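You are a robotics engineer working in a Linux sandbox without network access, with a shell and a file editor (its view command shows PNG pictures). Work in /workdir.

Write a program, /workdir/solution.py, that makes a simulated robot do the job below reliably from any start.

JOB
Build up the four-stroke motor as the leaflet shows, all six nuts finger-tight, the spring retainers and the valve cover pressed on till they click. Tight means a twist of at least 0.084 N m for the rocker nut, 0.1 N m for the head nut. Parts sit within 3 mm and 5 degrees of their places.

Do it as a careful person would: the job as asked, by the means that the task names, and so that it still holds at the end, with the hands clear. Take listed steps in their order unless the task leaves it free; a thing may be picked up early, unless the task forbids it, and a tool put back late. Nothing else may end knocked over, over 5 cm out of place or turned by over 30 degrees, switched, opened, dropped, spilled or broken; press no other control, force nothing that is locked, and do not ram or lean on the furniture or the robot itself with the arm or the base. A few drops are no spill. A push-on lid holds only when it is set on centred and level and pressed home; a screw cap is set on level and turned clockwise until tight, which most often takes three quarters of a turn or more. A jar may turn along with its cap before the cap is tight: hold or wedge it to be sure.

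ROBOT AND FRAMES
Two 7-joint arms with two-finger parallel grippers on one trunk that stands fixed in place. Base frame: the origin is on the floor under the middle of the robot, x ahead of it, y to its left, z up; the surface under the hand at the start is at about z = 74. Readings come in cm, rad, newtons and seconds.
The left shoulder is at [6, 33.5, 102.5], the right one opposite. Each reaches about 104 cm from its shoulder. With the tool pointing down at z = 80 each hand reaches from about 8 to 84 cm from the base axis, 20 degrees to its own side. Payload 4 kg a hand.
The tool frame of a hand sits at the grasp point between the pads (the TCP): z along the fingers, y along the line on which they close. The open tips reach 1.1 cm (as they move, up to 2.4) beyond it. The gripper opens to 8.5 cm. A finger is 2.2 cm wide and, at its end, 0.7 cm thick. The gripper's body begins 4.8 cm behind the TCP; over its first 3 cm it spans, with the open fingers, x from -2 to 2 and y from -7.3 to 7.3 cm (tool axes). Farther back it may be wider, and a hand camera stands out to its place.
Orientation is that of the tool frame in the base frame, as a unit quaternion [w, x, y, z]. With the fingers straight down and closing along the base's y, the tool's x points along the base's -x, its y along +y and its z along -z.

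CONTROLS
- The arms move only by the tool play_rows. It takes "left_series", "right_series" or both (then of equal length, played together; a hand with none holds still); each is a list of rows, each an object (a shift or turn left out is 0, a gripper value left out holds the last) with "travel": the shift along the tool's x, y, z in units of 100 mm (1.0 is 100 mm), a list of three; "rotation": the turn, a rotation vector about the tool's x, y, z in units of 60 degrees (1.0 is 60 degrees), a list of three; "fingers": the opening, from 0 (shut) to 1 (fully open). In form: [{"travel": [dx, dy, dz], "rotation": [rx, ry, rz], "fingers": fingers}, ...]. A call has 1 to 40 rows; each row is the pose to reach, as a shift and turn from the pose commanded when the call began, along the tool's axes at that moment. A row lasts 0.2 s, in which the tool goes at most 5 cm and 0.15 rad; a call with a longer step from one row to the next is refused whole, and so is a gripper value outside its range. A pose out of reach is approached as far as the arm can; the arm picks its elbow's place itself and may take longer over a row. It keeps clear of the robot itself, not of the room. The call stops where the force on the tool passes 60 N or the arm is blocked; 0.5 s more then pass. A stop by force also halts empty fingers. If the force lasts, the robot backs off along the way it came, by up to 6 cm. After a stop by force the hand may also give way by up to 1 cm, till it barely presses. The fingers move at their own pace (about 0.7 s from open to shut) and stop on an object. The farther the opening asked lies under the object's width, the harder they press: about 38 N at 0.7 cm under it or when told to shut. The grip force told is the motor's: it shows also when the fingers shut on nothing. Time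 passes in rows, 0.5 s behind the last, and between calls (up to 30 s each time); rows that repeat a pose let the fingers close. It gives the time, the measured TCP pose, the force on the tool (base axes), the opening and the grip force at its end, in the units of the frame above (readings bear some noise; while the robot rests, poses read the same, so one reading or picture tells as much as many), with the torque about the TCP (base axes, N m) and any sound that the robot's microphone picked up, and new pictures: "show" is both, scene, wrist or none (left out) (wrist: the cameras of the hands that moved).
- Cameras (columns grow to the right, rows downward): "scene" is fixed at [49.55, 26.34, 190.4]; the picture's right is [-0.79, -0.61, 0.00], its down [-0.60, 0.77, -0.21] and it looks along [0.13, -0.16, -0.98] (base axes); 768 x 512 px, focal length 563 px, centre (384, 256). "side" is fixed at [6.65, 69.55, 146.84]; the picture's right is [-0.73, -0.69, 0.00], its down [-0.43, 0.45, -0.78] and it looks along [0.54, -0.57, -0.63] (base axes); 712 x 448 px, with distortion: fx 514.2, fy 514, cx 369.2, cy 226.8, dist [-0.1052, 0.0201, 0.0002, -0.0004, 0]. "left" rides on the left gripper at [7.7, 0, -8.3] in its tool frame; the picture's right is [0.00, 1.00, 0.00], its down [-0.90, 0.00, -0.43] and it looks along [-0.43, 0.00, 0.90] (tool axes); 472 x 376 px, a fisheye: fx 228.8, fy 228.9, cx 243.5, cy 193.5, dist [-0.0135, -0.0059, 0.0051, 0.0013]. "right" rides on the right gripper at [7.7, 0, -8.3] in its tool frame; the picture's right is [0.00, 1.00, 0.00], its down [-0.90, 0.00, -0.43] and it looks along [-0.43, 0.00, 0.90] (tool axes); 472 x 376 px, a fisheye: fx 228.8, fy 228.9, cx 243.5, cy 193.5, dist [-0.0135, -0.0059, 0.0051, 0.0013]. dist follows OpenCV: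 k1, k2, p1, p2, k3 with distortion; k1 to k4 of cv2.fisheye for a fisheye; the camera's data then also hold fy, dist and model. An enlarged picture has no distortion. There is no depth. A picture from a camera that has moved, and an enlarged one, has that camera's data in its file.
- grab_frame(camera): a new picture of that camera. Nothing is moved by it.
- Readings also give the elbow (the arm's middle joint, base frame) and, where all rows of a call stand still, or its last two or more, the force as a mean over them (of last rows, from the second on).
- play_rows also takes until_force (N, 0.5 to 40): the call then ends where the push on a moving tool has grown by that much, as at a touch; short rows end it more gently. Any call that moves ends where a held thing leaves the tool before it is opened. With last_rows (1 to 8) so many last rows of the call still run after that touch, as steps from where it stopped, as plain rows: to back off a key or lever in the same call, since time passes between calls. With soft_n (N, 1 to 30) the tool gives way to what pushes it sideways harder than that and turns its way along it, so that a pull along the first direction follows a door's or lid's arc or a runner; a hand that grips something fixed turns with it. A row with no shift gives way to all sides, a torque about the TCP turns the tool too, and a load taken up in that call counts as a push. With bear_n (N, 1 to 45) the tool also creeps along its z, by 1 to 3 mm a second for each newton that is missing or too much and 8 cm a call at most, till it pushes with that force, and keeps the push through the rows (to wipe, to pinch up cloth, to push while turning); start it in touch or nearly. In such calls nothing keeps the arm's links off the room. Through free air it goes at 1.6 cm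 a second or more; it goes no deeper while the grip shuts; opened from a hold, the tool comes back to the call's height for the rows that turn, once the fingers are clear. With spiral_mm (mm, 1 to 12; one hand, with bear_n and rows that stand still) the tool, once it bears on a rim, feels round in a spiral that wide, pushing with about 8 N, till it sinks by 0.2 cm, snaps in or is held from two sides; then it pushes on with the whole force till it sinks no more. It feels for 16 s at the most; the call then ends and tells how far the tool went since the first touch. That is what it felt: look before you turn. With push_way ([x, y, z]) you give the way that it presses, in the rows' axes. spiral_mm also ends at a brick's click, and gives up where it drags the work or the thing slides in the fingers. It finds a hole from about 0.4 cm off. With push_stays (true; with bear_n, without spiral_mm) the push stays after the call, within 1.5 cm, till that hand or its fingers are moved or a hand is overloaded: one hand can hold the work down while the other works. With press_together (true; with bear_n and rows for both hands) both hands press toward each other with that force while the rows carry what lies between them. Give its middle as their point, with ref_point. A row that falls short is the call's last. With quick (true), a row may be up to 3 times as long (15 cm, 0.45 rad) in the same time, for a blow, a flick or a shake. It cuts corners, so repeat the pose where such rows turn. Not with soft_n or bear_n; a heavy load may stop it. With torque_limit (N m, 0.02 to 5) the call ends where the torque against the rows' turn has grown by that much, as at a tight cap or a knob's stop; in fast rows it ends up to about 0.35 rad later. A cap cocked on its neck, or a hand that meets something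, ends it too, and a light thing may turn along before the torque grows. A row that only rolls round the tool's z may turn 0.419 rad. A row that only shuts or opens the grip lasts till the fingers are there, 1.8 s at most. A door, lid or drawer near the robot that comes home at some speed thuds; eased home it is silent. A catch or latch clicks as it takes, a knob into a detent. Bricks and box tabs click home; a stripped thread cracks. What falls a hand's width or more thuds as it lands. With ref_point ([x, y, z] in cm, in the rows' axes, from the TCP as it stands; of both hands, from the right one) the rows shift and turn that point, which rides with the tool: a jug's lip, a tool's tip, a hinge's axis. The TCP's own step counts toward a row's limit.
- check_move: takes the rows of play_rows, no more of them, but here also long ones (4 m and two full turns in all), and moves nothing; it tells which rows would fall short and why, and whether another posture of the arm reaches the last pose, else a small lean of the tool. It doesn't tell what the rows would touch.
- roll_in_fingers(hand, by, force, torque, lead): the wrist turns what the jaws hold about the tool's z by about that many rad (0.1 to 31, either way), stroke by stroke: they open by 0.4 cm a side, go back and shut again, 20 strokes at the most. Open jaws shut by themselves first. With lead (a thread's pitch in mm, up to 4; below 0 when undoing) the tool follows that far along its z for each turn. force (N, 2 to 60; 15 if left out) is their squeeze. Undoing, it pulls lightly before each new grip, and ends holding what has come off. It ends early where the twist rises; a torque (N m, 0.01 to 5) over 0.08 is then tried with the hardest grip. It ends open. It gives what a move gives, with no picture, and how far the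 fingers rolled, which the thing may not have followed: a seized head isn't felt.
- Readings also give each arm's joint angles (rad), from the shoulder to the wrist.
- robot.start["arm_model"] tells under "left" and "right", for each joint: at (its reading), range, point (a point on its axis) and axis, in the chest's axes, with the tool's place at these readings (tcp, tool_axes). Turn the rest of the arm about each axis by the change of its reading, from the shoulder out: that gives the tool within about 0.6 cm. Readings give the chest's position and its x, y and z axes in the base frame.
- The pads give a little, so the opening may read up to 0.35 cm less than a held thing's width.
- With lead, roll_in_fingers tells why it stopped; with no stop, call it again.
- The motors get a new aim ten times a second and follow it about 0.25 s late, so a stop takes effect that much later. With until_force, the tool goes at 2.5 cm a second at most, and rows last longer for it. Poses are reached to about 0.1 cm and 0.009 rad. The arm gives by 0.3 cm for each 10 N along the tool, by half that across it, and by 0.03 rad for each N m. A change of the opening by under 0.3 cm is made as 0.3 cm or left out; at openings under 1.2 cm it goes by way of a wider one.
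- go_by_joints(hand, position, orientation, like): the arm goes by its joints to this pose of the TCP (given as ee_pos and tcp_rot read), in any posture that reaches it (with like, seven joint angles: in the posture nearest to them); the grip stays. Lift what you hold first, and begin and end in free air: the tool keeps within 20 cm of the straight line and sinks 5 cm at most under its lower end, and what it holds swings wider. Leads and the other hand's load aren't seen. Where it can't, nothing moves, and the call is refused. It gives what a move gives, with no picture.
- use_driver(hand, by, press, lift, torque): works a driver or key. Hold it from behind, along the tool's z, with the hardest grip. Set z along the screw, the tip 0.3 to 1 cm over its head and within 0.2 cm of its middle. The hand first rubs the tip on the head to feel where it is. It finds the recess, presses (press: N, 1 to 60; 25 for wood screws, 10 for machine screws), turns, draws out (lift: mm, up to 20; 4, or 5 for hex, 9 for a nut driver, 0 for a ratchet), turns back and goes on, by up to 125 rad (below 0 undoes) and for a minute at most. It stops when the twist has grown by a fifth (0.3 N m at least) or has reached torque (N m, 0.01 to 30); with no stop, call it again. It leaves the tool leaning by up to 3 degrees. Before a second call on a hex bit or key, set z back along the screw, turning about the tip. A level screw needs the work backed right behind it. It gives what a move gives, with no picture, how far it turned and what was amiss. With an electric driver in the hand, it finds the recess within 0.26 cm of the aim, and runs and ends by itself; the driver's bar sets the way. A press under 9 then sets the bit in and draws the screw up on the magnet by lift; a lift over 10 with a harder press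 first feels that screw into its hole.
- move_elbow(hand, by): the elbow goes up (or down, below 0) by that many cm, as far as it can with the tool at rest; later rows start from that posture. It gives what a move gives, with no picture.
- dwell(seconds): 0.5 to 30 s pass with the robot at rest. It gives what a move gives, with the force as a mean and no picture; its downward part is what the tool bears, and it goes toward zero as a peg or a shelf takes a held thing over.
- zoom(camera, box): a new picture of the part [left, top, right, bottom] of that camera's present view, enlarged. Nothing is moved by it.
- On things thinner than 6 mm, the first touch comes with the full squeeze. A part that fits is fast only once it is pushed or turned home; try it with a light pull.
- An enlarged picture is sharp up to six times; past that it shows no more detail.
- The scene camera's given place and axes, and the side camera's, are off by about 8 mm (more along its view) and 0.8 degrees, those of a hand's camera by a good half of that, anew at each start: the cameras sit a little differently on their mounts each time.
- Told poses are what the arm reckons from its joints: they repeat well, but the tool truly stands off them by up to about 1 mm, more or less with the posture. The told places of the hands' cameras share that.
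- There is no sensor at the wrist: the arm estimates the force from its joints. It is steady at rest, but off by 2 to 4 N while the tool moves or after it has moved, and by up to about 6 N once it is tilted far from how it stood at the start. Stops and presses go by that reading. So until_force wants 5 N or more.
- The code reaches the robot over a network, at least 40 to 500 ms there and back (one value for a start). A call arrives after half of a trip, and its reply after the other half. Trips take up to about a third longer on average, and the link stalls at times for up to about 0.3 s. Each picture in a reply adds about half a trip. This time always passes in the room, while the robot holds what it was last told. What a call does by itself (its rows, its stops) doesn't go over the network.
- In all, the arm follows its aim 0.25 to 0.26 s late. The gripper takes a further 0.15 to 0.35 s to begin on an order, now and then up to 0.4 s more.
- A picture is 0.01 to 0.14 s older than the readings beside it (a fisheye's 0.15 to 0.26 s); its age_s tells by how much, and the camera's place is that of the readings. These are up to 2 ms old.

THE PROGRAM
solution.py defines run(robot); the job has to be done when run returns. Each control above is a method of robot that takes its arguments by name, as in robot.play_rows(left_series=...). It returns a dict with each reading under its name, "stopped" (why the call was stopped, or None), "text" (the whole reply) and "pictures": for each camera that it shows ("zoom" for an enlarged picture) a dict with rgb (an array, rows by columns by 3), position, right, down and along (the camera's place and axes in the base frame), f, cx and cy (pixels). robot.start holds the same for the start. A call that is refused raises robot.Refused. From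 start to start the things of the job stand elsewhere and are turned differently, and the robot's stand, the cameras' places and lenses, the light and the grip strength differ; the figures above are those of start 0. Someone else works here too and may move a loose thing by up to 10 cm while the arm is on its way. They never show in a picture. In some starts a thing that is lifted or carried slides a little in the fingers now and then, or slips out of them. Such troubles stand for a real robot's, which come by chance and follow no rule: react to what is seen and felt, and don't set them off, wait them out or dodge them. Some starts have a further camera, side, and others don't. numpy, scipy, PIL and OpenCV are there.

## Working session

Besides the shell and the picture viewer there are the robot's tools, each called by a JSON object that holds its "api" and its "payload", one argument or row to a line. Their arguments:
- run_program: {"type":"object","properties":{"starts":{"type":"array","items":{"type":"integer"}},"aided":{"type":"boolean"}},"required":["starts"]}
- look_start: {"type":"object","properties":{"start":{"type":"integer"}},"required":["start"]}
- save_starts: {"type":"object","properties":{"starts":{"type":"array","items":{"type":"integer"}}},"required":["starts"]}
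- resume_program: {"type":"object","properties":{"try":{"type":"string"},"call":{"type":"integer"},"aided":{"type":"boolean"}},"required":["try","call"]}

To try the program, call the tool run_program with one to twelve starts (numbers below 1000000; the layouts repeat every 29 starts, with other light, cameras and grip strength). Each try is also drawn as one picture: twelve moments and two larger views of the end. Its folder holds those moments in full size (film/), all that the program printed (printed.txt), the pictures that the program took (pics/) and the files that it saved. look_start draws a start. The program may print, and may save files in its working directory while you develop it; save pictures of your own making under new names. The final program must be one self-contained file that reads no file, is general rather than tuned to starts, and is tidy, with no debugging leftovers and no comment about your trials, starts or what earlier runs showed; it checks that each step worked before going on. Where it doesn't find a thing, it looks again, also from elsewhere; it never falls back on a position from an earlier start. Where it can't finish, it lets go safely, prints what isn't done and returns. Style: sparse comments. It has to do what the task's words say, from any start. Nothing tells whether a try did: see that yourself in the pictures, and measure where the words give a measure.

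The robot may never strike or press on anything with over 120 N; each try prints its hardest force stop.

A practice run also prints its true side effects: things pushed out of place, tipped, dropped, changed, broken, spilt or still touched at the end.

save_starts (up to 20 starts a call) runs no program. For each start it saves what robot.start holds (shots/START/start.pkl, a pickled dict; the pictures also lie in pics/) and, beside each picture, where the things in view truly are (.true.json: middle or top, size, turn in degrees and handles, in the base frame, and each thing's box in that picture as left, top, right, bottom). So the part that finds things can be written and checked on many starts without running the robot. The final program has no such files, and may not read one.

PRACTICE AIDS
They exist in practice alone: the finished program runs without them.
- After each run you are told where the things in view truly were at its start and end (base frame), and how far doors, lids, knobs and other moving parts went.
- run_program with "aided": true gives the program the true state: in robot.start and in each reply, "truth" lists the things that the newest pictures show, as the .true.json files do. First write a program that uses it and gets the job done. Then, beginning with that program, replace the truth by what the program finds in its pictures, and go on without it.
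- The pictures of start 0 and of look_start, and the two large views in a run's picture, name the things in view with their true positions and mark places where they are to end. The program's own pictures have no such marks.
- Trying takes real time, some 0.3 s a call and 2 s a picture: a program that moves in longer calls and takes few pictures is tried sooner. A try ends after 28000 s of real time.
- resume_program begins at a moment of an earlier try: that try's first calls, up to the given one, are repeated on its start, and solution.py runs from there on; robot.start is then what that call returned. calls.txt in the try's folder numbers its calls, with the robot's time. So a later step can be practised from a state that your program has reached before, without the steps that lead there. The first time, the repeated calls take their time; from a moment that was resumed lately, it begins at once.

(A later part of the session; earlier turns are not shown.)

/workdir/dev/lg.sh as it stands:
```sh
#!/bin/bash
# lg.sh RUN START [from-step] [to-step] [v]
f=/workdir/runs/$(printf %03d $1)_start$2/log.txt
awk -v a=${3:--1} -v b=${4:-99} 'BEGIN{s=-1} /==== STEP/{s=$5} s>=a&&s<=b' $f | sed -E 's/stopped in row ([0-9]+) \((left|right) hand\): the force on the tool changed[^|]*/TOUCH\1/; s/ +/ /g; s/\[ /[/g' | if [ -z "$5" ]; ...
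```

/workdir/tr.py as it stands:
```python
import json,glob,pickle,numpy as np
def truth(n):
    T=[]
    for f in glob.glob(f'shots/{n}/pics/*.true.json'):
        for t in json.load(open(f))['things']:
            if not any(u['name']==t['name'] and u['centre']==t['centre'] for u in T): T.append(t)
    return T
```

```bash
cd /workdir && grep -v '^\[[0-9]* [0-9]*s\]    \.' runs/034_start59/log.txt | awk '/STEP 12/{f=1} f' | head -40 | cut -c1-230; echo; grep -n "STEP 1 " -A25 <(grep -v '^\[[0-9]* [0-9]*s\]    \.' runs/034_start59/log.txt) | cut -c1-230 | head -40
```

```text
[869 1816s] ==== STEP 12 retainer (1.9, -2.6) real 2858
[869 1816s] MAKE_ROOM 
[869 1816s] TAKE rocker [ 77.83 -10.19  74.6 ] q0.85 right SHIFT cost 7.3 risk 1.5 grip 0 slant 25 25 forced 10 roll -1.4 -2.2
[874 1834s] locate rocker q 0.88 d(base) [ 0.06 -0.28 -0.  ] d(tool) [-0.24  0.09 -0.11] r(tool) [ 0.   0.  -0.1] at [ 77.88 -10.47  74.  ] TRUE rocker arm [ 0.12  0.07 -0.  ] y-18.0 t0 [74.0, 75.2]
[881 1848s] gauge rocker q 0.78 d(base) [-0.11  0.09 -0.02] d(tool) [ 0.11 -0.06  0.08] r(tool) [ 0.1 -0.3  0.1] at [45.82 -2.03 75.96] TRUE rocker arm [-0.02  0.13  0.04] y28.0 t1 [76.0, 77.2]
[886 1857s] MAKE_ROOM 
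[886 1857s] TAKE rocker [ 63.94 -15.27  74.6 ] q0.78 right SHIFT cost 3.7 risk 2.5 grip 1 slant 2 2 forced 0 roll 1.5 -0.0
[889 1875s] locate rocker q 0.68 d(base) [ 0.16 -0.17 -0.  ] d(tool) [ 0.21 -0.09 -0.01] r(tool) [ 0.  -0.   0.3] at [ 64.1  -15.44  74.  ] TRUE rocker arm [-0.   -0.06 -0.  ] y109.0 t0 [74.0, 75.2]
[894 1884s] LOSE_TRACK 
[918 1906s] STOCK rocker(64,-15,74,1)0.65 MISSING []
[918 1906s] NOT TAKEN
[918 1906s] MAKE_ROOM 
[918 1906s] TAKE rocker [ 64.07 -15.21  74.6 ] q0.65 right SHIFT cost 4.4 risk 3.3 grip 0 slant 12 2 forced 12 roll -0.3 -0.0
[921 1926s] locate rocker q 0.76 d(base) [ 0.05 -0.2   0.  ] d(tool) [-0.01  0.2  -0.04] r(tool) [-0.   0.1  0.3] at [ 64.12 -15.4   74.  ] TRUE rocker arm [ 0.08  0.   -0.  ] y109.0 t0 [74.0, 75.2]
[929 1940s] gauge rocker q 0.69 d(base) [ 0.05  0.   -0.06] d(tool) [0.03 0.03 0.06] r(tool) [0.  1.3 0.4] at [46.04 11.86 76.04] TRUE rocker arm [ 0.07  0.05 -0.14] y139.0 t12 [75.7, 77.2]
[935 1950s] MAKE_ROOM 
[935 1950s] LOSE_TRACK 
[963 1991s] STOCK retainer(75,-4,74,-1)0.70 MISSING []
[963 1991s] MAKE_ROOM 
[963 1991s] LOSE_TRACK 
[991 2032s] STOCK retainer(75,-3,74,1)0.57 MISSING []
[991 2032s] MAKE_ROOM 
[991 2032s] LOSE_TRACK 
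[1019 2076s] STOCK retainer(75,-4,74,-1)0.46 MISSING []
[1019 2076s] MAKE_ROOM 
[1019 2076s] LOSE_TRACK 
[1047 2120s] STOCK  MISSING ['retainer']
[1047 2120s] SURVEY 
[1159 2222s] STOCK retainer(63,-70,74,1)0.38 MISSING []
[1159 2222s] TAKE retainer [ 63.49 -70.02  74.38] q0.38 right SHIFT cost 4.8 risk 1.0 grip 1 slant 8 7 forced 0 roll 1.9 -0.1
[1162 2237s] locate retainer q -1 d(base) [0. 0. 0.] d(tool) [0. 0. 0.] r(tool) [0. 0. 0.] at [ 63.49 -70.02  74.  ] TRUE head nut [-0.29 61.82 12.72] y-67.0 t0 [86.3, 87.9]
[1162 2237s] LOSE_TRACK 
[1186 2261s] STOCK  MISSING ['retainer']
[1186 2261s] NOT TAKEN
[1186 2261s] SURVEY 
[1298 2364s] STOCK retainer(75,-4,74,1)0.33 MISSING []
[1298 2364s] MAKE_ROOM 
[1298 2364s] LOSE_TRACK 
[1327 2409s] STOCK  MISSING ['retainer']
[1327 2409s] SURVEY 

13:[161 202s] ==== STEP 1 head (0, 0) real 369
14-[161 202s] TAKE retainer [62.09  7.58 74.38] q0.79 left SHIFT cost 4.0 risk 1.0 grip 1 slant 4 4 forced 0 roll -2.1 -0.0
15-[165 220s] locate retainer q 0.81 d(base) [ 0.15 -0.05  0.  ] d(tool) [-0.08  0.14  0.01] r(tool) [ 0. -0.  0.] at [62.24  7.52 74.  ] TRUE spring retainer [-0.04  0.08  0.02] y2.0 t0 [74.0, 74.7]
16-[172 236s] gauge retainer q 0.81 d(base) [-0.    0.01  0.01] d(tool) [-0.01 -0.01 -0.01] r(tool) [ 0.   0.1 -0. ] at [46.   -9.99 76.05] TRUE spring retainer [ 0.   -0.01 -0.03] y-143.0 t0 [76.0, 76.8]
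17-[177 244s] RAKE retainer [74.89 -1.4  74.38] right [-0.   -3.35  0.  ] slant 11
18-[183 268s] locate retainer q 0.85 d(base) [ 0.01  0.03 -0.  ] d(tool) [ 0.01 -0.03  0.01] r(tool) [0. 0. 0.] at [74.89 -1.37 74.  ] TRUE spring retainer [ 0.11 -0.03  0.02] y-77.0 t0 [74.0, 74.7]
19-[187 278s] LOSE_TRACK 
20-[215 312s] STOCK retainer(75,-4,74,-1)0.80 MISSING []
21-[218 330s] sight block q 0.74 d(base) [-0.08 -0.03  0.  ] d(tool) [-0.03 -0.08 -0.  ] r(tool) [ 0.   0.  -0.1] at [66.88 -3.06 74.  ] TRUE head gasket [0.12 0.16 2.7 ] y-90.0 t0 [83.2, 83.4]
22-[218 330s] TAKE head [43.72  5.84 77.75] q0.72 right final cost 1.2 risk 0.0 grip 0 slant 0 0 forced 0 roll -0.9 -1.1
23-[221 335s] locate head q 0.67 d(base) [-0.01 -0.1  -0.  ] d(tool) [-0.1  -0.02  0.  ] r(tool) [ 0.  -0.   0.1] at [45.4   5.89 74.  ] TRUE cylinder head [ 0.09  0.06 -0.05] y-85.0 t0 [74.0, 81.5]
24-[228 348s] gauge head q 0.63 d(base) [-0.09 -0.04  0.  ] d(tool) [-0.04 -0.09 -0.01] r(tool) [ 0.6 -0.2 -0.2] at [66.83 -3.09 88.45] TRUE cylinder head [-0.06  0.09 -0.02] y-90.0 t0 [88.4, 96.0]
25-[235 361s] bottom head q 0.64 d(base) [-0.05  0.01 -0.01] d(tool) [ 0.01 -0.05  0.01] r(tool) [ 0.1  0.1 -0.2] at [66.92 -3.07 83.42] TRUE cylinder head [-0.01  0.07 -0.07] y-90.0 t1 [83.3, 91.0]
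26-[235 361s]    seat err [ 0.03 -0.01  0.02]
27-[239 367s] check head q 0.65 d(base) [-0.05 -0.04 -0.02] d(tool) [-0.04 -0.05  0.02] r(tool) [ 0.1 -0.  -0. ] at [66.83 -3.1  83.38] TRUE cylinder head [ 0.06  0.1  -0.03] y-90.0 t0 [83.4, 90.9]
28-[239 367s] ==== STEP 2 head nut (-5.2, 3.8) real 632
29-[239 367s] TAKE head nut [ 50.02 -37.89  74.8 ] q0.60 right final cost 3.5 risk 0.0 grip 0 slant 6 6 forced 0 roll 0.1 -2.6
30-[242 376s] locate head nut q 0.72 d(base) [ 0.12 -0.16 -0.  ] d(tool) [ 0.15  0.14 -0.02] r(tool) [ 0.2 -0.   1.4] at [ 50.14 -38.06  74.  ] TRUE head nut [-0.04 -0.04  0.  ] y-43.0 t0 [74.0, 75.6]
31-[249 393s] sight head q 0.61 d(base) [ 0.05 -0.    0.  ] d(tool) [-0.05 -0.    0.01] r(tool) [ 0. -0. -0.] at [66.88 -3.1  83.4 ] TRUE cylinder head [ 0.02  0.1  -0.05] y-90.0 t0 [83.4, 90.9]
32-[250 393s] gauge head nut q 0.55 d(base) [ 0.02 -0.05 -0.04] d(tool) [-0.02 -0.05  0.04] r(tool) [ 0.1 -0.8 -0.1] at [70.65  2.03 88.5 ] TRUE head nut [-0.03  0.07  0.  ] y150.0 t1 [88.5, 90.2]
33-[254 399s] bottom head nut q 0.72 d(base) [ 0.03 -0.02 -0.03] d(tool) [-0.03 -0.02  0.03] r(tool) [ 0.1 -0.7 -0. ] at [70.84  2.11 87.07] TRUE head nut [-0.03  0.09  0.03] y150.0 t0 [87.1, 88.7]
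34-[254 399s]    seat err [ 0.15  0.01 -0.03]
35-[258 416s] STARTED 0.09694615389568792
36-[297 607s] TIGHT False
37-[297 607s] TROUBLE Trouble('the head nut does not get tight') ['mount', 'put_on', 'fasten']
38-[297 607s] RECOVER
```

```bash
cd /workdir && cat dev/lay.py; cat dev/dry.sh; ls runs/034_start59 | head -30; ls runs/034_start59/pics | wc -l; du -sh runs/034_*
```

```text
import sys,time,os,zlib; sys.path.insert(0,'/workdir/dev')
from mv import *
from tr import truth
from PIL import Image
cv2.setNumThreads(1)
class FA(Arm):
    def __init__(s,side):
        s.load=None; s.side=side; s.sign=1 if side=='left' else -1; s.shoulder=vec(6,33*s.sign,102.5); s.mount=Pose((7.7,0,-8.3))
def where(n):
    for d in sorted(glob.glob('/workdir/runs/*_start*')):
        r,s=int(d.split('/')[-1][:3]),int(d.split('start')[-1])
        if r>=22 and s==n and any(120<int(f.split('survey')[-1][:-4])<160 for f in glob.glob(d+'/survey*.pkl') if f[-5].isdigit()): return r,s
def have(): return [n for n in range(29) if where(n)]
def views(n): return surveys(*where(n))
def blank():
    J=Job.__new__(Job); J.arms=[FA(s) for s in ('left','right')]; J.parts,J.doubts,J.stands,J.misses=[],[],[],[]; J.clutter=None; J.sidesteps=itertools.cycle(SIDESTEPS); return J
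def lay(n,redo=''):
    f=f'/workdir/v/J{n}.pkl'; J=blank(); V=None
    if os.path.exists(f) and 'd' not in redo:
        P,J.clutter=pickle.load(open(f,'rb')); J.parts=[Part(KN[a],Pose(p,R),q) for a,p,R,q in P]
    else: V=views(n); J.photograph=lambda *a:V; J.survey(); redo+='s'
    if 'c' in redo: J.clutter=clutter_map(V or views(n),J.parts)
    if redo: pickle.dump(([(p.kind.name,p.pose.p,p.pose.R,p.quality) for p in J.parts],J.clutter),open(f,'wb'))
    return J
def from_state(run,s,i):
    R=pickle.load(open(f'/workdir/runs/{run:03d}_start{s}/state{i}.pkl','rb')); J=blank()
    J.parts=[Part(KN[a], Pose(p, Rr), q, m) for a, p, Rr, q, m in R['parts']]
    J.clutter=np.float32(np.frombuffer(zlib.decompress(R['clutter']), np.uint8).reshape(300, 520) / 2); return J
def show(J):
    T=J.terrain(); return np.ascontiguousarray(cv2.applyColorMap(np.uint8(np.sqrt(T.layers[0]/3000)*255),cv2.COLORMAP_TURBO)[::-1,::-1,::-1][150:800,100:1500])
def report(n,J):
    T=truth(n%29); T=T.values() if isinstance(T,dict) else T; bad=[]
    for t in T:
        d,p=min(((norm(p.centre[:2]-t['centre'][:2]),p) for p in J.parts),key=lambda x:x[0])
        if d>.7 or p.kind.name.split()[-1] not in t['name']: bad.append((t['name'],t['centre'][:2],p.kind.name,round(d,1)))
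    return f"{n} {[p.pose.p[:2].round().tolist() for p in J.parts if p.kind in (BALL,LEAFLET)]} missing {[k.name for k in J.missing()]} bad {bad} low {[(p.kind.name,round(p.quality,2)) for p in J.parts if p.quality<.5]}"
def sheet(ns,f='v/a.png',cols=3,k=.45):
    ims=[cv2.putText(cv2.resize(show(lay(n)),None,fx=k,fy=k,interpolation=cv2.INTER_AREA),str(n),(5,int(630*k)),0,.7,(255,255,255),2) for n in ns]; ims+=[ims[0]*0]*(-len(ims)%cols)
    Image.fromarray(np.vstack([np.hstack(ims[i:i+cols]) for i in range(0,len(ims),cols)])).save(f)
if __name__=='__main__':
    for n in eval(sys.argv[1]): print(report(n,lay(n,sys.argv[2])),flush=True)
cd /workdir; python dev/dry.py "list(${1:-range(1,29)})[::2]" > v/l1.txt & python dev/dry.py "list(${1:-range(1,29)})[1::2]" > v/l2.txt; wait; sort -n v/l1.txt v/l2.txt
calls.txt
film
film.png
log.txt
meta.pkl
pics
printed.txt
solution.py
state1.pkl
state10.pkl
state11.pkl
state12.pkl
state13.pkl
state14.pkl
state15.pkl
state16.pkl
state17.pkl
state2.pkl
state3.pkl
state4.pkl
state5.pkl
state6.pkl
state7.pkl
state8.pkl
state9.pkl
survey10025.pkl
survey10137.pkl
survey10165.pkl
survey1019.pkl
survey10280.pkl
14364
2.1G	runs/034_start59
67M	runs/034_start60
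66M	runs/034_start61
2.6G	runs/034_start62
125M	runs/034_start64
3.5G	runs/034_start72
107M	runs/034_start73
1.4G	runs/034_start74
4.3G	runs/034_start79
959M	runs/034_start84
3.2G	runs/034_start85
269M	runs/034_start86
```

View /workdir/runs/034_start59/film.png

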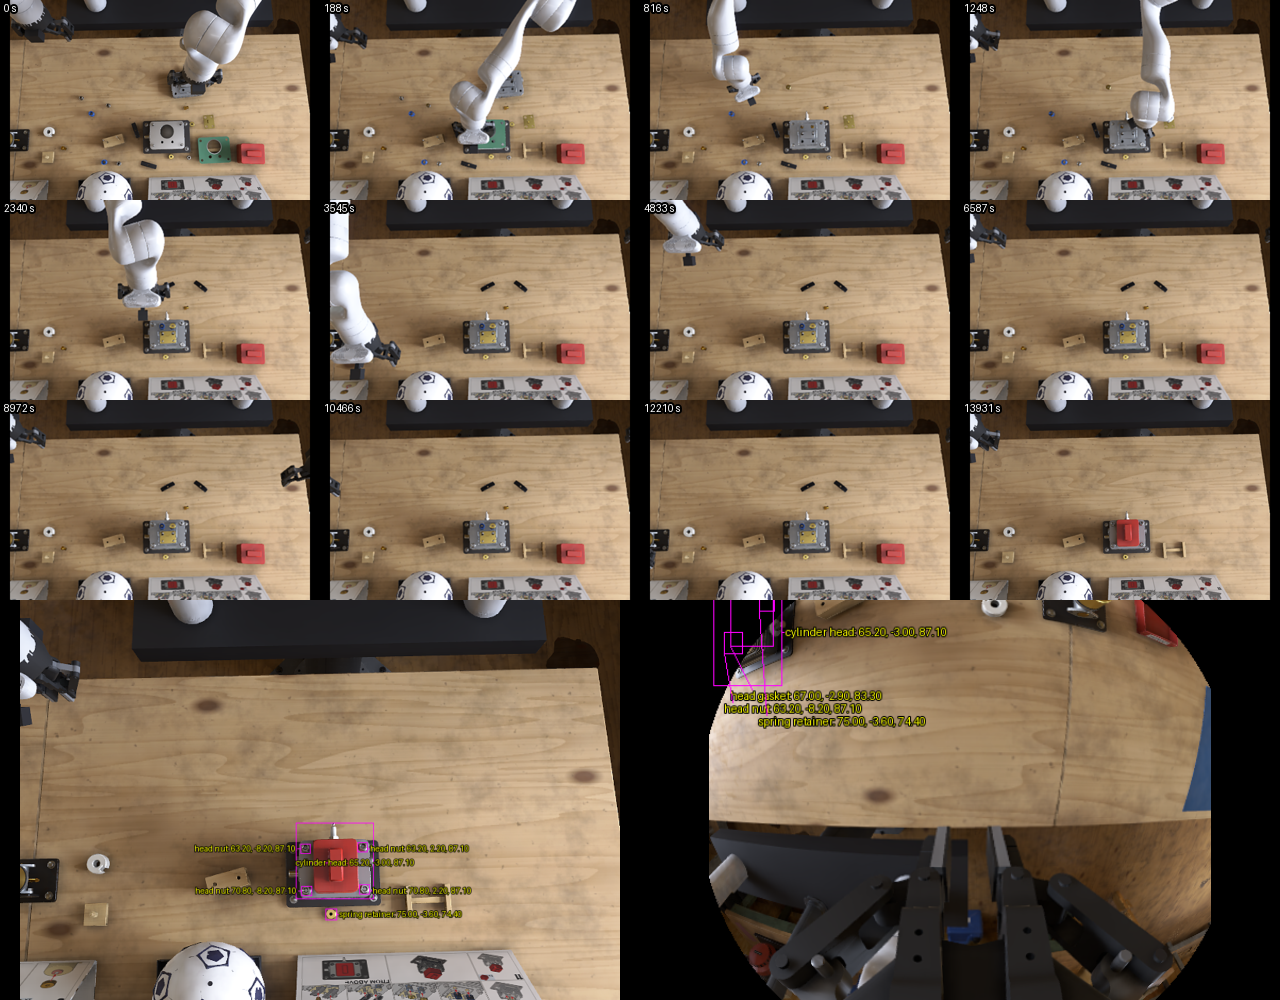

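```bash
cd /workdir
for s in 59 62 72 74 79 84 85; do find runs/034_start$s/pics -type f | awk -F/ '{split($NF,a,"_"); if (a[1]+0>2500) print}' | xargs rm -f; ls runs/034_start$s/survey*.pkl | awk -F'survey' '{if ($2+0>2500) print}' | xargs rm -f; done; du -sh runs/034_*; ls runs/034_start72 | head -5; grep -v '\] *\. [lrd]' runs/034_start72/log.txt | grep -n "TROUBLE\|STEP\|RAKE\|MAKE_ROOM" | head -24 | cut -c1-150
```

```text
369M	runs/034_start59
67M	runs/034_start60
66M	runs/034_start61
386M	runs/034_start62
125M	runs/034_start64
545M	runs/034_start72
107M	runs/034_start73
345M	runs/034_start74
463M	runs/034_start79
348M	runs/034_start84
439M	runs/034_start85
269M	runs/034_start86
log.txt
meta.pkl
pics
printed.txt
solution.py
3:[20 39s] ==== STEP 0 gasket (0, 0) real 46
13:[155 230s] ==== STEP 1 head (0, 0) real 418
16:[163 252s] TROUBLE Trouble('the rocker nut slipped out') ['mount', 'clear_around_block', '<genexpr>', 'cleared', 'shift', 'put_down', 'travel', 'fo
19:[194 290s] RAKE retainer [76.39  2.95 74.38] left [ 1.97 11.18  0.  ] slant 20
30:[256 423s] ==== STEP 2 head nut (-5.2, 3.8) real 652
40:[315 632s] ==== STEP 3 head nut (5.2, 3.8) real 954
50:[379 918s] ==== STEP 4 head nut (-5.2, -3.8) real 1349
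60:[444 1113s] ==== STEP 5 head nut (5.2, -3.8) real 1653
78:[485 1224s] TROUBLE Trouble('the head nut does not take the thread') ['mount', 'put_on']
92:[671 1595s] ==== STEP 6 guide plate (0, 0) real 2387
100:[692 1636s] ==== STEP 7 push rod (-1.9, 2.6) real 2437
109:[718 1692s] ==== STEP 8 push rod (1.9, 2.6) real 2508
122:[761 1812s] ==== STEP 9 spring (-1.9, -2.6) real 2768
130:[784 1863s] ==== STEP 10 spring (1.9, -2.6) real 2843
138:[805 1905s] ==== STEP 11 retainer (-1.9, -2.6) real 2903
144:[833 1970s] TROUBLE Trouble('the retainer slipped out') ['mount', 'put_on', 'insert', 'travel', 'follow', 'play', 'note']
147:[864 2007s] RAKE retainer [77.89 13.06 74.38] left [-5.67  9.83  0.  ] slant 16
159:[923 2115s] ==== STEP 12 retainer (1.9, -2.6) real 3161
160:[923 2115s] MAKE_ROOM 
164:[938 2145s] MAKE_ROOM 
168:[955 2180s] MAKE_ROOM 
171:[983 2216s] MAKE_ROOM 
174:[1011 2254s] MAKE_ROOM 
177:[1039 2293s] MAKE_ROOM 
```

```bash
cd /workdir && W=200 bash dev/lg.sh 34 74 14 14 | head -36; echo; W=200 bash dev/lg.sh 34 74 14 15 v | grep -B8 -A6 "did not get through" | head -40
```

```text
[837 1792s] ==== STEP 14 rocker (1.9, 0.0) real 2659
[837 1792s] TAKE rocker [65.5 -28.15 74.6 ] q0.82 right final cost 3.5 risk 0.0 grip 0 slant 12 12 forced 0 roll 1.1 0.6
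[839 1798s] . dwell [40.14 46.09 106.08] e [0.14 0.09 0.08] 
[841 1803s] . dwell [65.71 -28.29 79.42] e [0.09 -0.02 0.09] 
[842 1803s] locate rocker q 0.91 d(base) [0.12 -0.18 0. ] d(tool) [0.2 0.05 0.04] r(tool) [0.1 -0. -0.2] at [65.62 -28.33 74. ] TRUE rocker arm [-0.12 0.03 -0. ] y47.0 t0 [74.0, 75.2]
[847 1812s] TROUBLE Trouble('the rocker slipped out') ['mount', 'put_on', 'insert', 'travel', 'follow', 'play', 'note']
[847 1812s] RECOVER
[848 1813s] . dwell [65.73 -28.29 90.98] e [0.01 -0.02 -0.01] 
[849 1814s] . dwell [65.73 -28.29 90.98] e [0.01 -0.02 -0.01] 
[852 1818s] . dwell [65.75 -28.28 94.01] e [0.03 -0.01 0.02] 
[854 1823s] . dwell [57.96 -10. 106.07] e [-0.04 0. 0.07] 
[860 1828s] . dwell [57.97 -28.05 105.99] e [-0.03 -0.05 -0.01] 
[866 1833s] . dwell [58. -46.05 106.04] e [0. -0.05 0.04] 
[872 1839s] . dwell [79.01 -27.99 105.98] e [0.01 0.01 -0.02] 
[873 1840s] . dwell [79.01 -27.99 105.99] e [0.01 0.01 -0.01] 
[877 1840s] STOCK rocker(64,-31,74,-1)0.78 MISSING []
[877 1840s] MAKE_ROOM 
[877 1840s] LOSE_TRACK 
[879 1856s] . dwell [44. -28.04 106.03] e [0. -0.04 0.03] 
[885 1861s] . dwell [57.97 -28.02 106.01] e [-0.03 -0.02 0.01] 
[891 1866s] . dwell [58. -46.01 106.05] e [0. -0.01 0.05] 
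[897 1872s] . dwell [78.99 -28.01 105.98] e [-0.01 -0.01 -0.02] 
[901 1872s] STOCK rocker(64,-31,74,-1)0.66 MISSING []
[901 1872s] MAKE_ROOM 
[901 1872s] LOSE_TRACK 
[903 1889s] . dwell [43.98 -28.06 105.99] e [-0.02 -0.06 -0.01] 
[909 1894s] . dwell [57.98 -28. 106. ] e [-0.02 0. 0. ] 
[915 1899s] . dwell [57.98 -46.04 106.05] e [-0.02 -0.04 0.05] 
[921 1905s] . dwell [78.99 -27.99 106.01] e [-0.01 0.01 0.01] 
[925 1905s] STOCK rocker(64,-31,74,-1)0.54 MISSING []
[925 1905s] MAKE_ROOM 
[925 1905s] LOSE_TRACK 
[927 1924s] . dwell [43.98 -28.04 105.99] e [-0.02 -0.04 -0.01] 
[933 1929s] . dwell [57.93 -28.05 106. ] e [-0.07 -0.05 0. ] 
[939 1934s] . dwell [57.97 -46.07 106. ] e [-0.03 -0.07 0. ] 
[945 1940s] . dwell [78.94 -27.98 105.97] e [-0.06 0.02 -0.03] 


[8200 10468s] ==== STEP 15 rocker nut (-1.9, 0.0) real 15167
[8200 10468s] TAKE rocker nut [38. -10. 74.65] q0.87 left UP cost 14.6 risk 0.0 grip 1 slant 50 40 forced 0 roll 0.7 -2.1
[8201 10489s] . r 14 [39.97 -46.04 106.55] e [-0.03 -0.04 0.55] F [0.7 -0.4 2.6] M-0.25 w 8.52 0.0 q [0.7 0.5 1.7 1.7 -0.5 1.5 1. ] 
[8202 10490s] . dwell [39.99 -46.03 106.55] e [-0.01 -0.03 0.55] 
[8203 10495s] . l 30 g2.5 [36.77 -5.04 106.2 ] e [0.27 6.05 27.18] F [-0.2 0.4 -0.2] M-0.02 w 2.52 0.0 q [0.9 0.7 -0.8 1.3 1. 1.9 0.6] left hand out of reach, approached as far as the arm can: row 20 
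[8204 10496s] . l 11 g2.5 [36.78 -5. 106.22] e [0.28 6.09 27.2 ] F [-0.3 0.4 -0.3] M-0.03 w 2.52 0.0 q [0.9 0.7 -0.8 1.3 1. 1.9 0.6] left hand out of reach, approached as far as the arm can: row 1 (ro
[8205 10497s] . l 11 g2.5 [36.78 -5. 106.21] e [0.28 6.09 27.19] F [-0.3 0.4 -0.3] M-0.03 w 2.52 0.0 q [0.9 0.7 -0.8 1.3 1. 1.9 0.6] left hand out of reach, approached as far as the arm can: row 1 (ro
[8205 10497s] TROUBLE Trouble('the left arm did not get through') ['mount', 'put_on', 'fetch', 'shift', 'take', 'travel', 'follow']
[8205 10497s] RECOVER
[8206 10498s] . dwell [36.78 -5. 106.21] e [0. 0. 0.] 
[8207 10499s] . l 1 g3.1 [36.78 -5. 106.21] e [0. 0. 0.] F [-0.3 0.4 -0.3] M-0.03 w 3.12 0.0 q [0.9 0.7 -0.8 1.3 1. 1.9 0.6] 
[8208 10500s] . l 6 [36.78 -5. 106.21] e [0. 0. -3.] F [-0.3 0.5 -0.2] M-0.04 w 3.12 0.0 q [0.9 0.7 -0.8 1.3 1. 1.9 0.6] left hand out of reach, approached as far as the arm can: row 1 (row 1: the arm
[8209 10501s] . l 6 [36.78 -5. 106.21] e [0. 0. -3.] F [-0.3 0.4 -0.3] M-0.02 w 3.12 0.0 q [0.9 0.7 -0.8 1.3 1. 1.9 0.6] left hand out of reach, approached as far as the arm can: row 1 (row 1: the arm
[8210 10502s] . l 6 [36.78 -5. 106.21] e [0. 0. -3.] F [-0.2 0.4 -0.2] M-0.01 w 3.12 0.0 q [0.9 0.7 -0.8 1.3 1. 1.9 0.6] left hand out of reach, approached as far as the arm can: row 1 (row 1: the arm
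[8210 10502s] TROUBLE in recover Trouble('the left arm did not get through') ['recover', 'free_hands', 'move', 'follow']
[8210 10502s] RECOVER
[8211 10503s] . dwell [36.78 -5. 106.21] e [0. 0. 0.] 
[8212 10504s] . l 1 g3.7 [36.78 -5. 106.21] e [0. 0. 0.] F [-0.3 0.4 -0.3] M-0.03 w 3.76 0.1 q [0.9 0.7 -0.8 1.3 1. 1.9 0.6] 
[8213 10505s] . l 6 [36.78 -5. 106.21] e [0. 0. -3.] F [-0.3 0.5 -0.3] M-0.04 w 3.76 0.1 q [0.9 0.7 -0.8 1.3 1. 1.9 0.6] left hand out of reach, approached as far as the arm can: row 1 (row 1: the arm
[8214 10506s] . l 6 [36.78 -5. 106.21] e [0. 0. -3.] F [-0.3 0.4 -0.3] M-0.03 w 3.76 0.0 q [0.9 0.7 -0.8 1.3 1. 1.9 0.6] left hand out of reach, approached as far as the arm can: row 1 (row 1: the arm
[8215 10507s] . l 6 [36.78 -5. 106.21] e [0. 0. -3.] F [-0.2 0.4 -0.4] M-0.03 w 3.76 0.0 q [0.9 0.7 -0.8 1.3 1. 1.9 0.6] left hand out of reach, approached as far as the arm can: row 1 (row 1: the arm
[8215 10507s] TROUBLE in recover Trouble('the left arm did not get through') ['recover', 'free_hands', 'move', 'follow']
[8215 10507s] RECOVER
[8216 10508s] . dwell [36.78 -5. 106.21] e [0. 0. 0.] 
[8217 10510s] . l 1 g4.4 [36.78 -5. 106.21] e [0. 0. 0.] F [-0.3 0.5 -0.3] M-0.02 w 4.36 0.0 q [0.9 0.7 -0.8 1.3 1. 1.9 0.6] 
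[8218 10511s] . l 6 [36.78 -5. 106.21] e [0. 0. -3.] F [-0.3 0.4 -0.2] M-0.03 w 4.36 0.0 q [0.9 0.7 -0.8 1.3 1. 1.9 0.6] left hand out of reach, approached as far as the arm can: row 1 (row 1: the arm
[8219 10512s] . l 6 [36.78 -5. 106.21] e [0. 0. -3.] F [-0.3 0.4 -0.3] M-0.03 w 4.36 0.0 q [0.9 0.7 -0.8 1.3 1. 1.9 0.6] left hand out of reach, approached as far as the arm can: row 1 (row 1: the arm
[8220 10512s] . l 6 [36.78 -5. 106.21] e [0. 0. -3.] F [-0.3 0.5 -0.3] M-0.03 w 4.36 0.0 q [0.9 0.7 -0.8 1.3 1. 1.9 0.6] left hand out of reach, approached as far as the arm can: row 1 (row 1: the arm
[8220 10512s] TROUBLE in recover Trouble('the left arm did not get through') ['recover', 'free_hands', 'move', 'follow']
[8220 10512s] RECOVER
[8221 10514s] . dwell [36.78 -5. 106.21] e [0. 0. 0.] 
[8222 10515s] . l 1 g5.0 [36.78 -5. 106.21] e [0. 0. 0.] F [-0.3 0.5 -0.4] M-0.02 w 4.97 0.0 q [0.9 0.7 -0.8 1.3 1. 1.9 0.6] 
[8223 10516s] . l 6 [36.78 -5. 106.21] e [0. 0. -3.] F [-0.3 0.5 -0.4] M-0.02 w 4.97 0.1 q [0.9 0.7 -0.8 1.3 1. 1.9 0.6] left hand out of reach, approached as far as the arm can: row 1 (row 1: the arm
[8224 10517s] . l 6 [36.78 -5. 106.21] e [0. 0. -3.] F [-0.2 0.5 -0.3] M-0.03 w 4.97 0.1 q [0.9 0.7 -0.8 1.3 1. 1.9 0.6] left hand out of reach, approached as far as the arm can: row 1 (row 1: the arm
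[8225 10518s] . l 6 [36.78 -5. 106.21] e [0. 0. -3.] F [-0.3 0.5 -0.3] M-0.03 w 4.97 0.1 q [0.9 0.7 -0.8 1.3 1. 1.9 0.6] left hand out of reach, approached as far as the arm can: row 1 (row 1: the arm
[8225 10518s] TROUBLE in recover Trouble('the left arm did not get through') ['recover', 'free_hands', 'move', 'follow']
[8225 10518s] RECOVER
[8226 10519s] . dwell [36.78 -5. 106.21] e [0. 0. 0.] 
[8227 10520s] . l 1 g5.6 [36.78 -5. 106.21] e [0. 0. 0.] F [-0.2 0.5 -0.2] M-0.02 w 5.56 0.1 q [0.9 0.7 -0.8 1.3 1. 1.9 0.6] 
```

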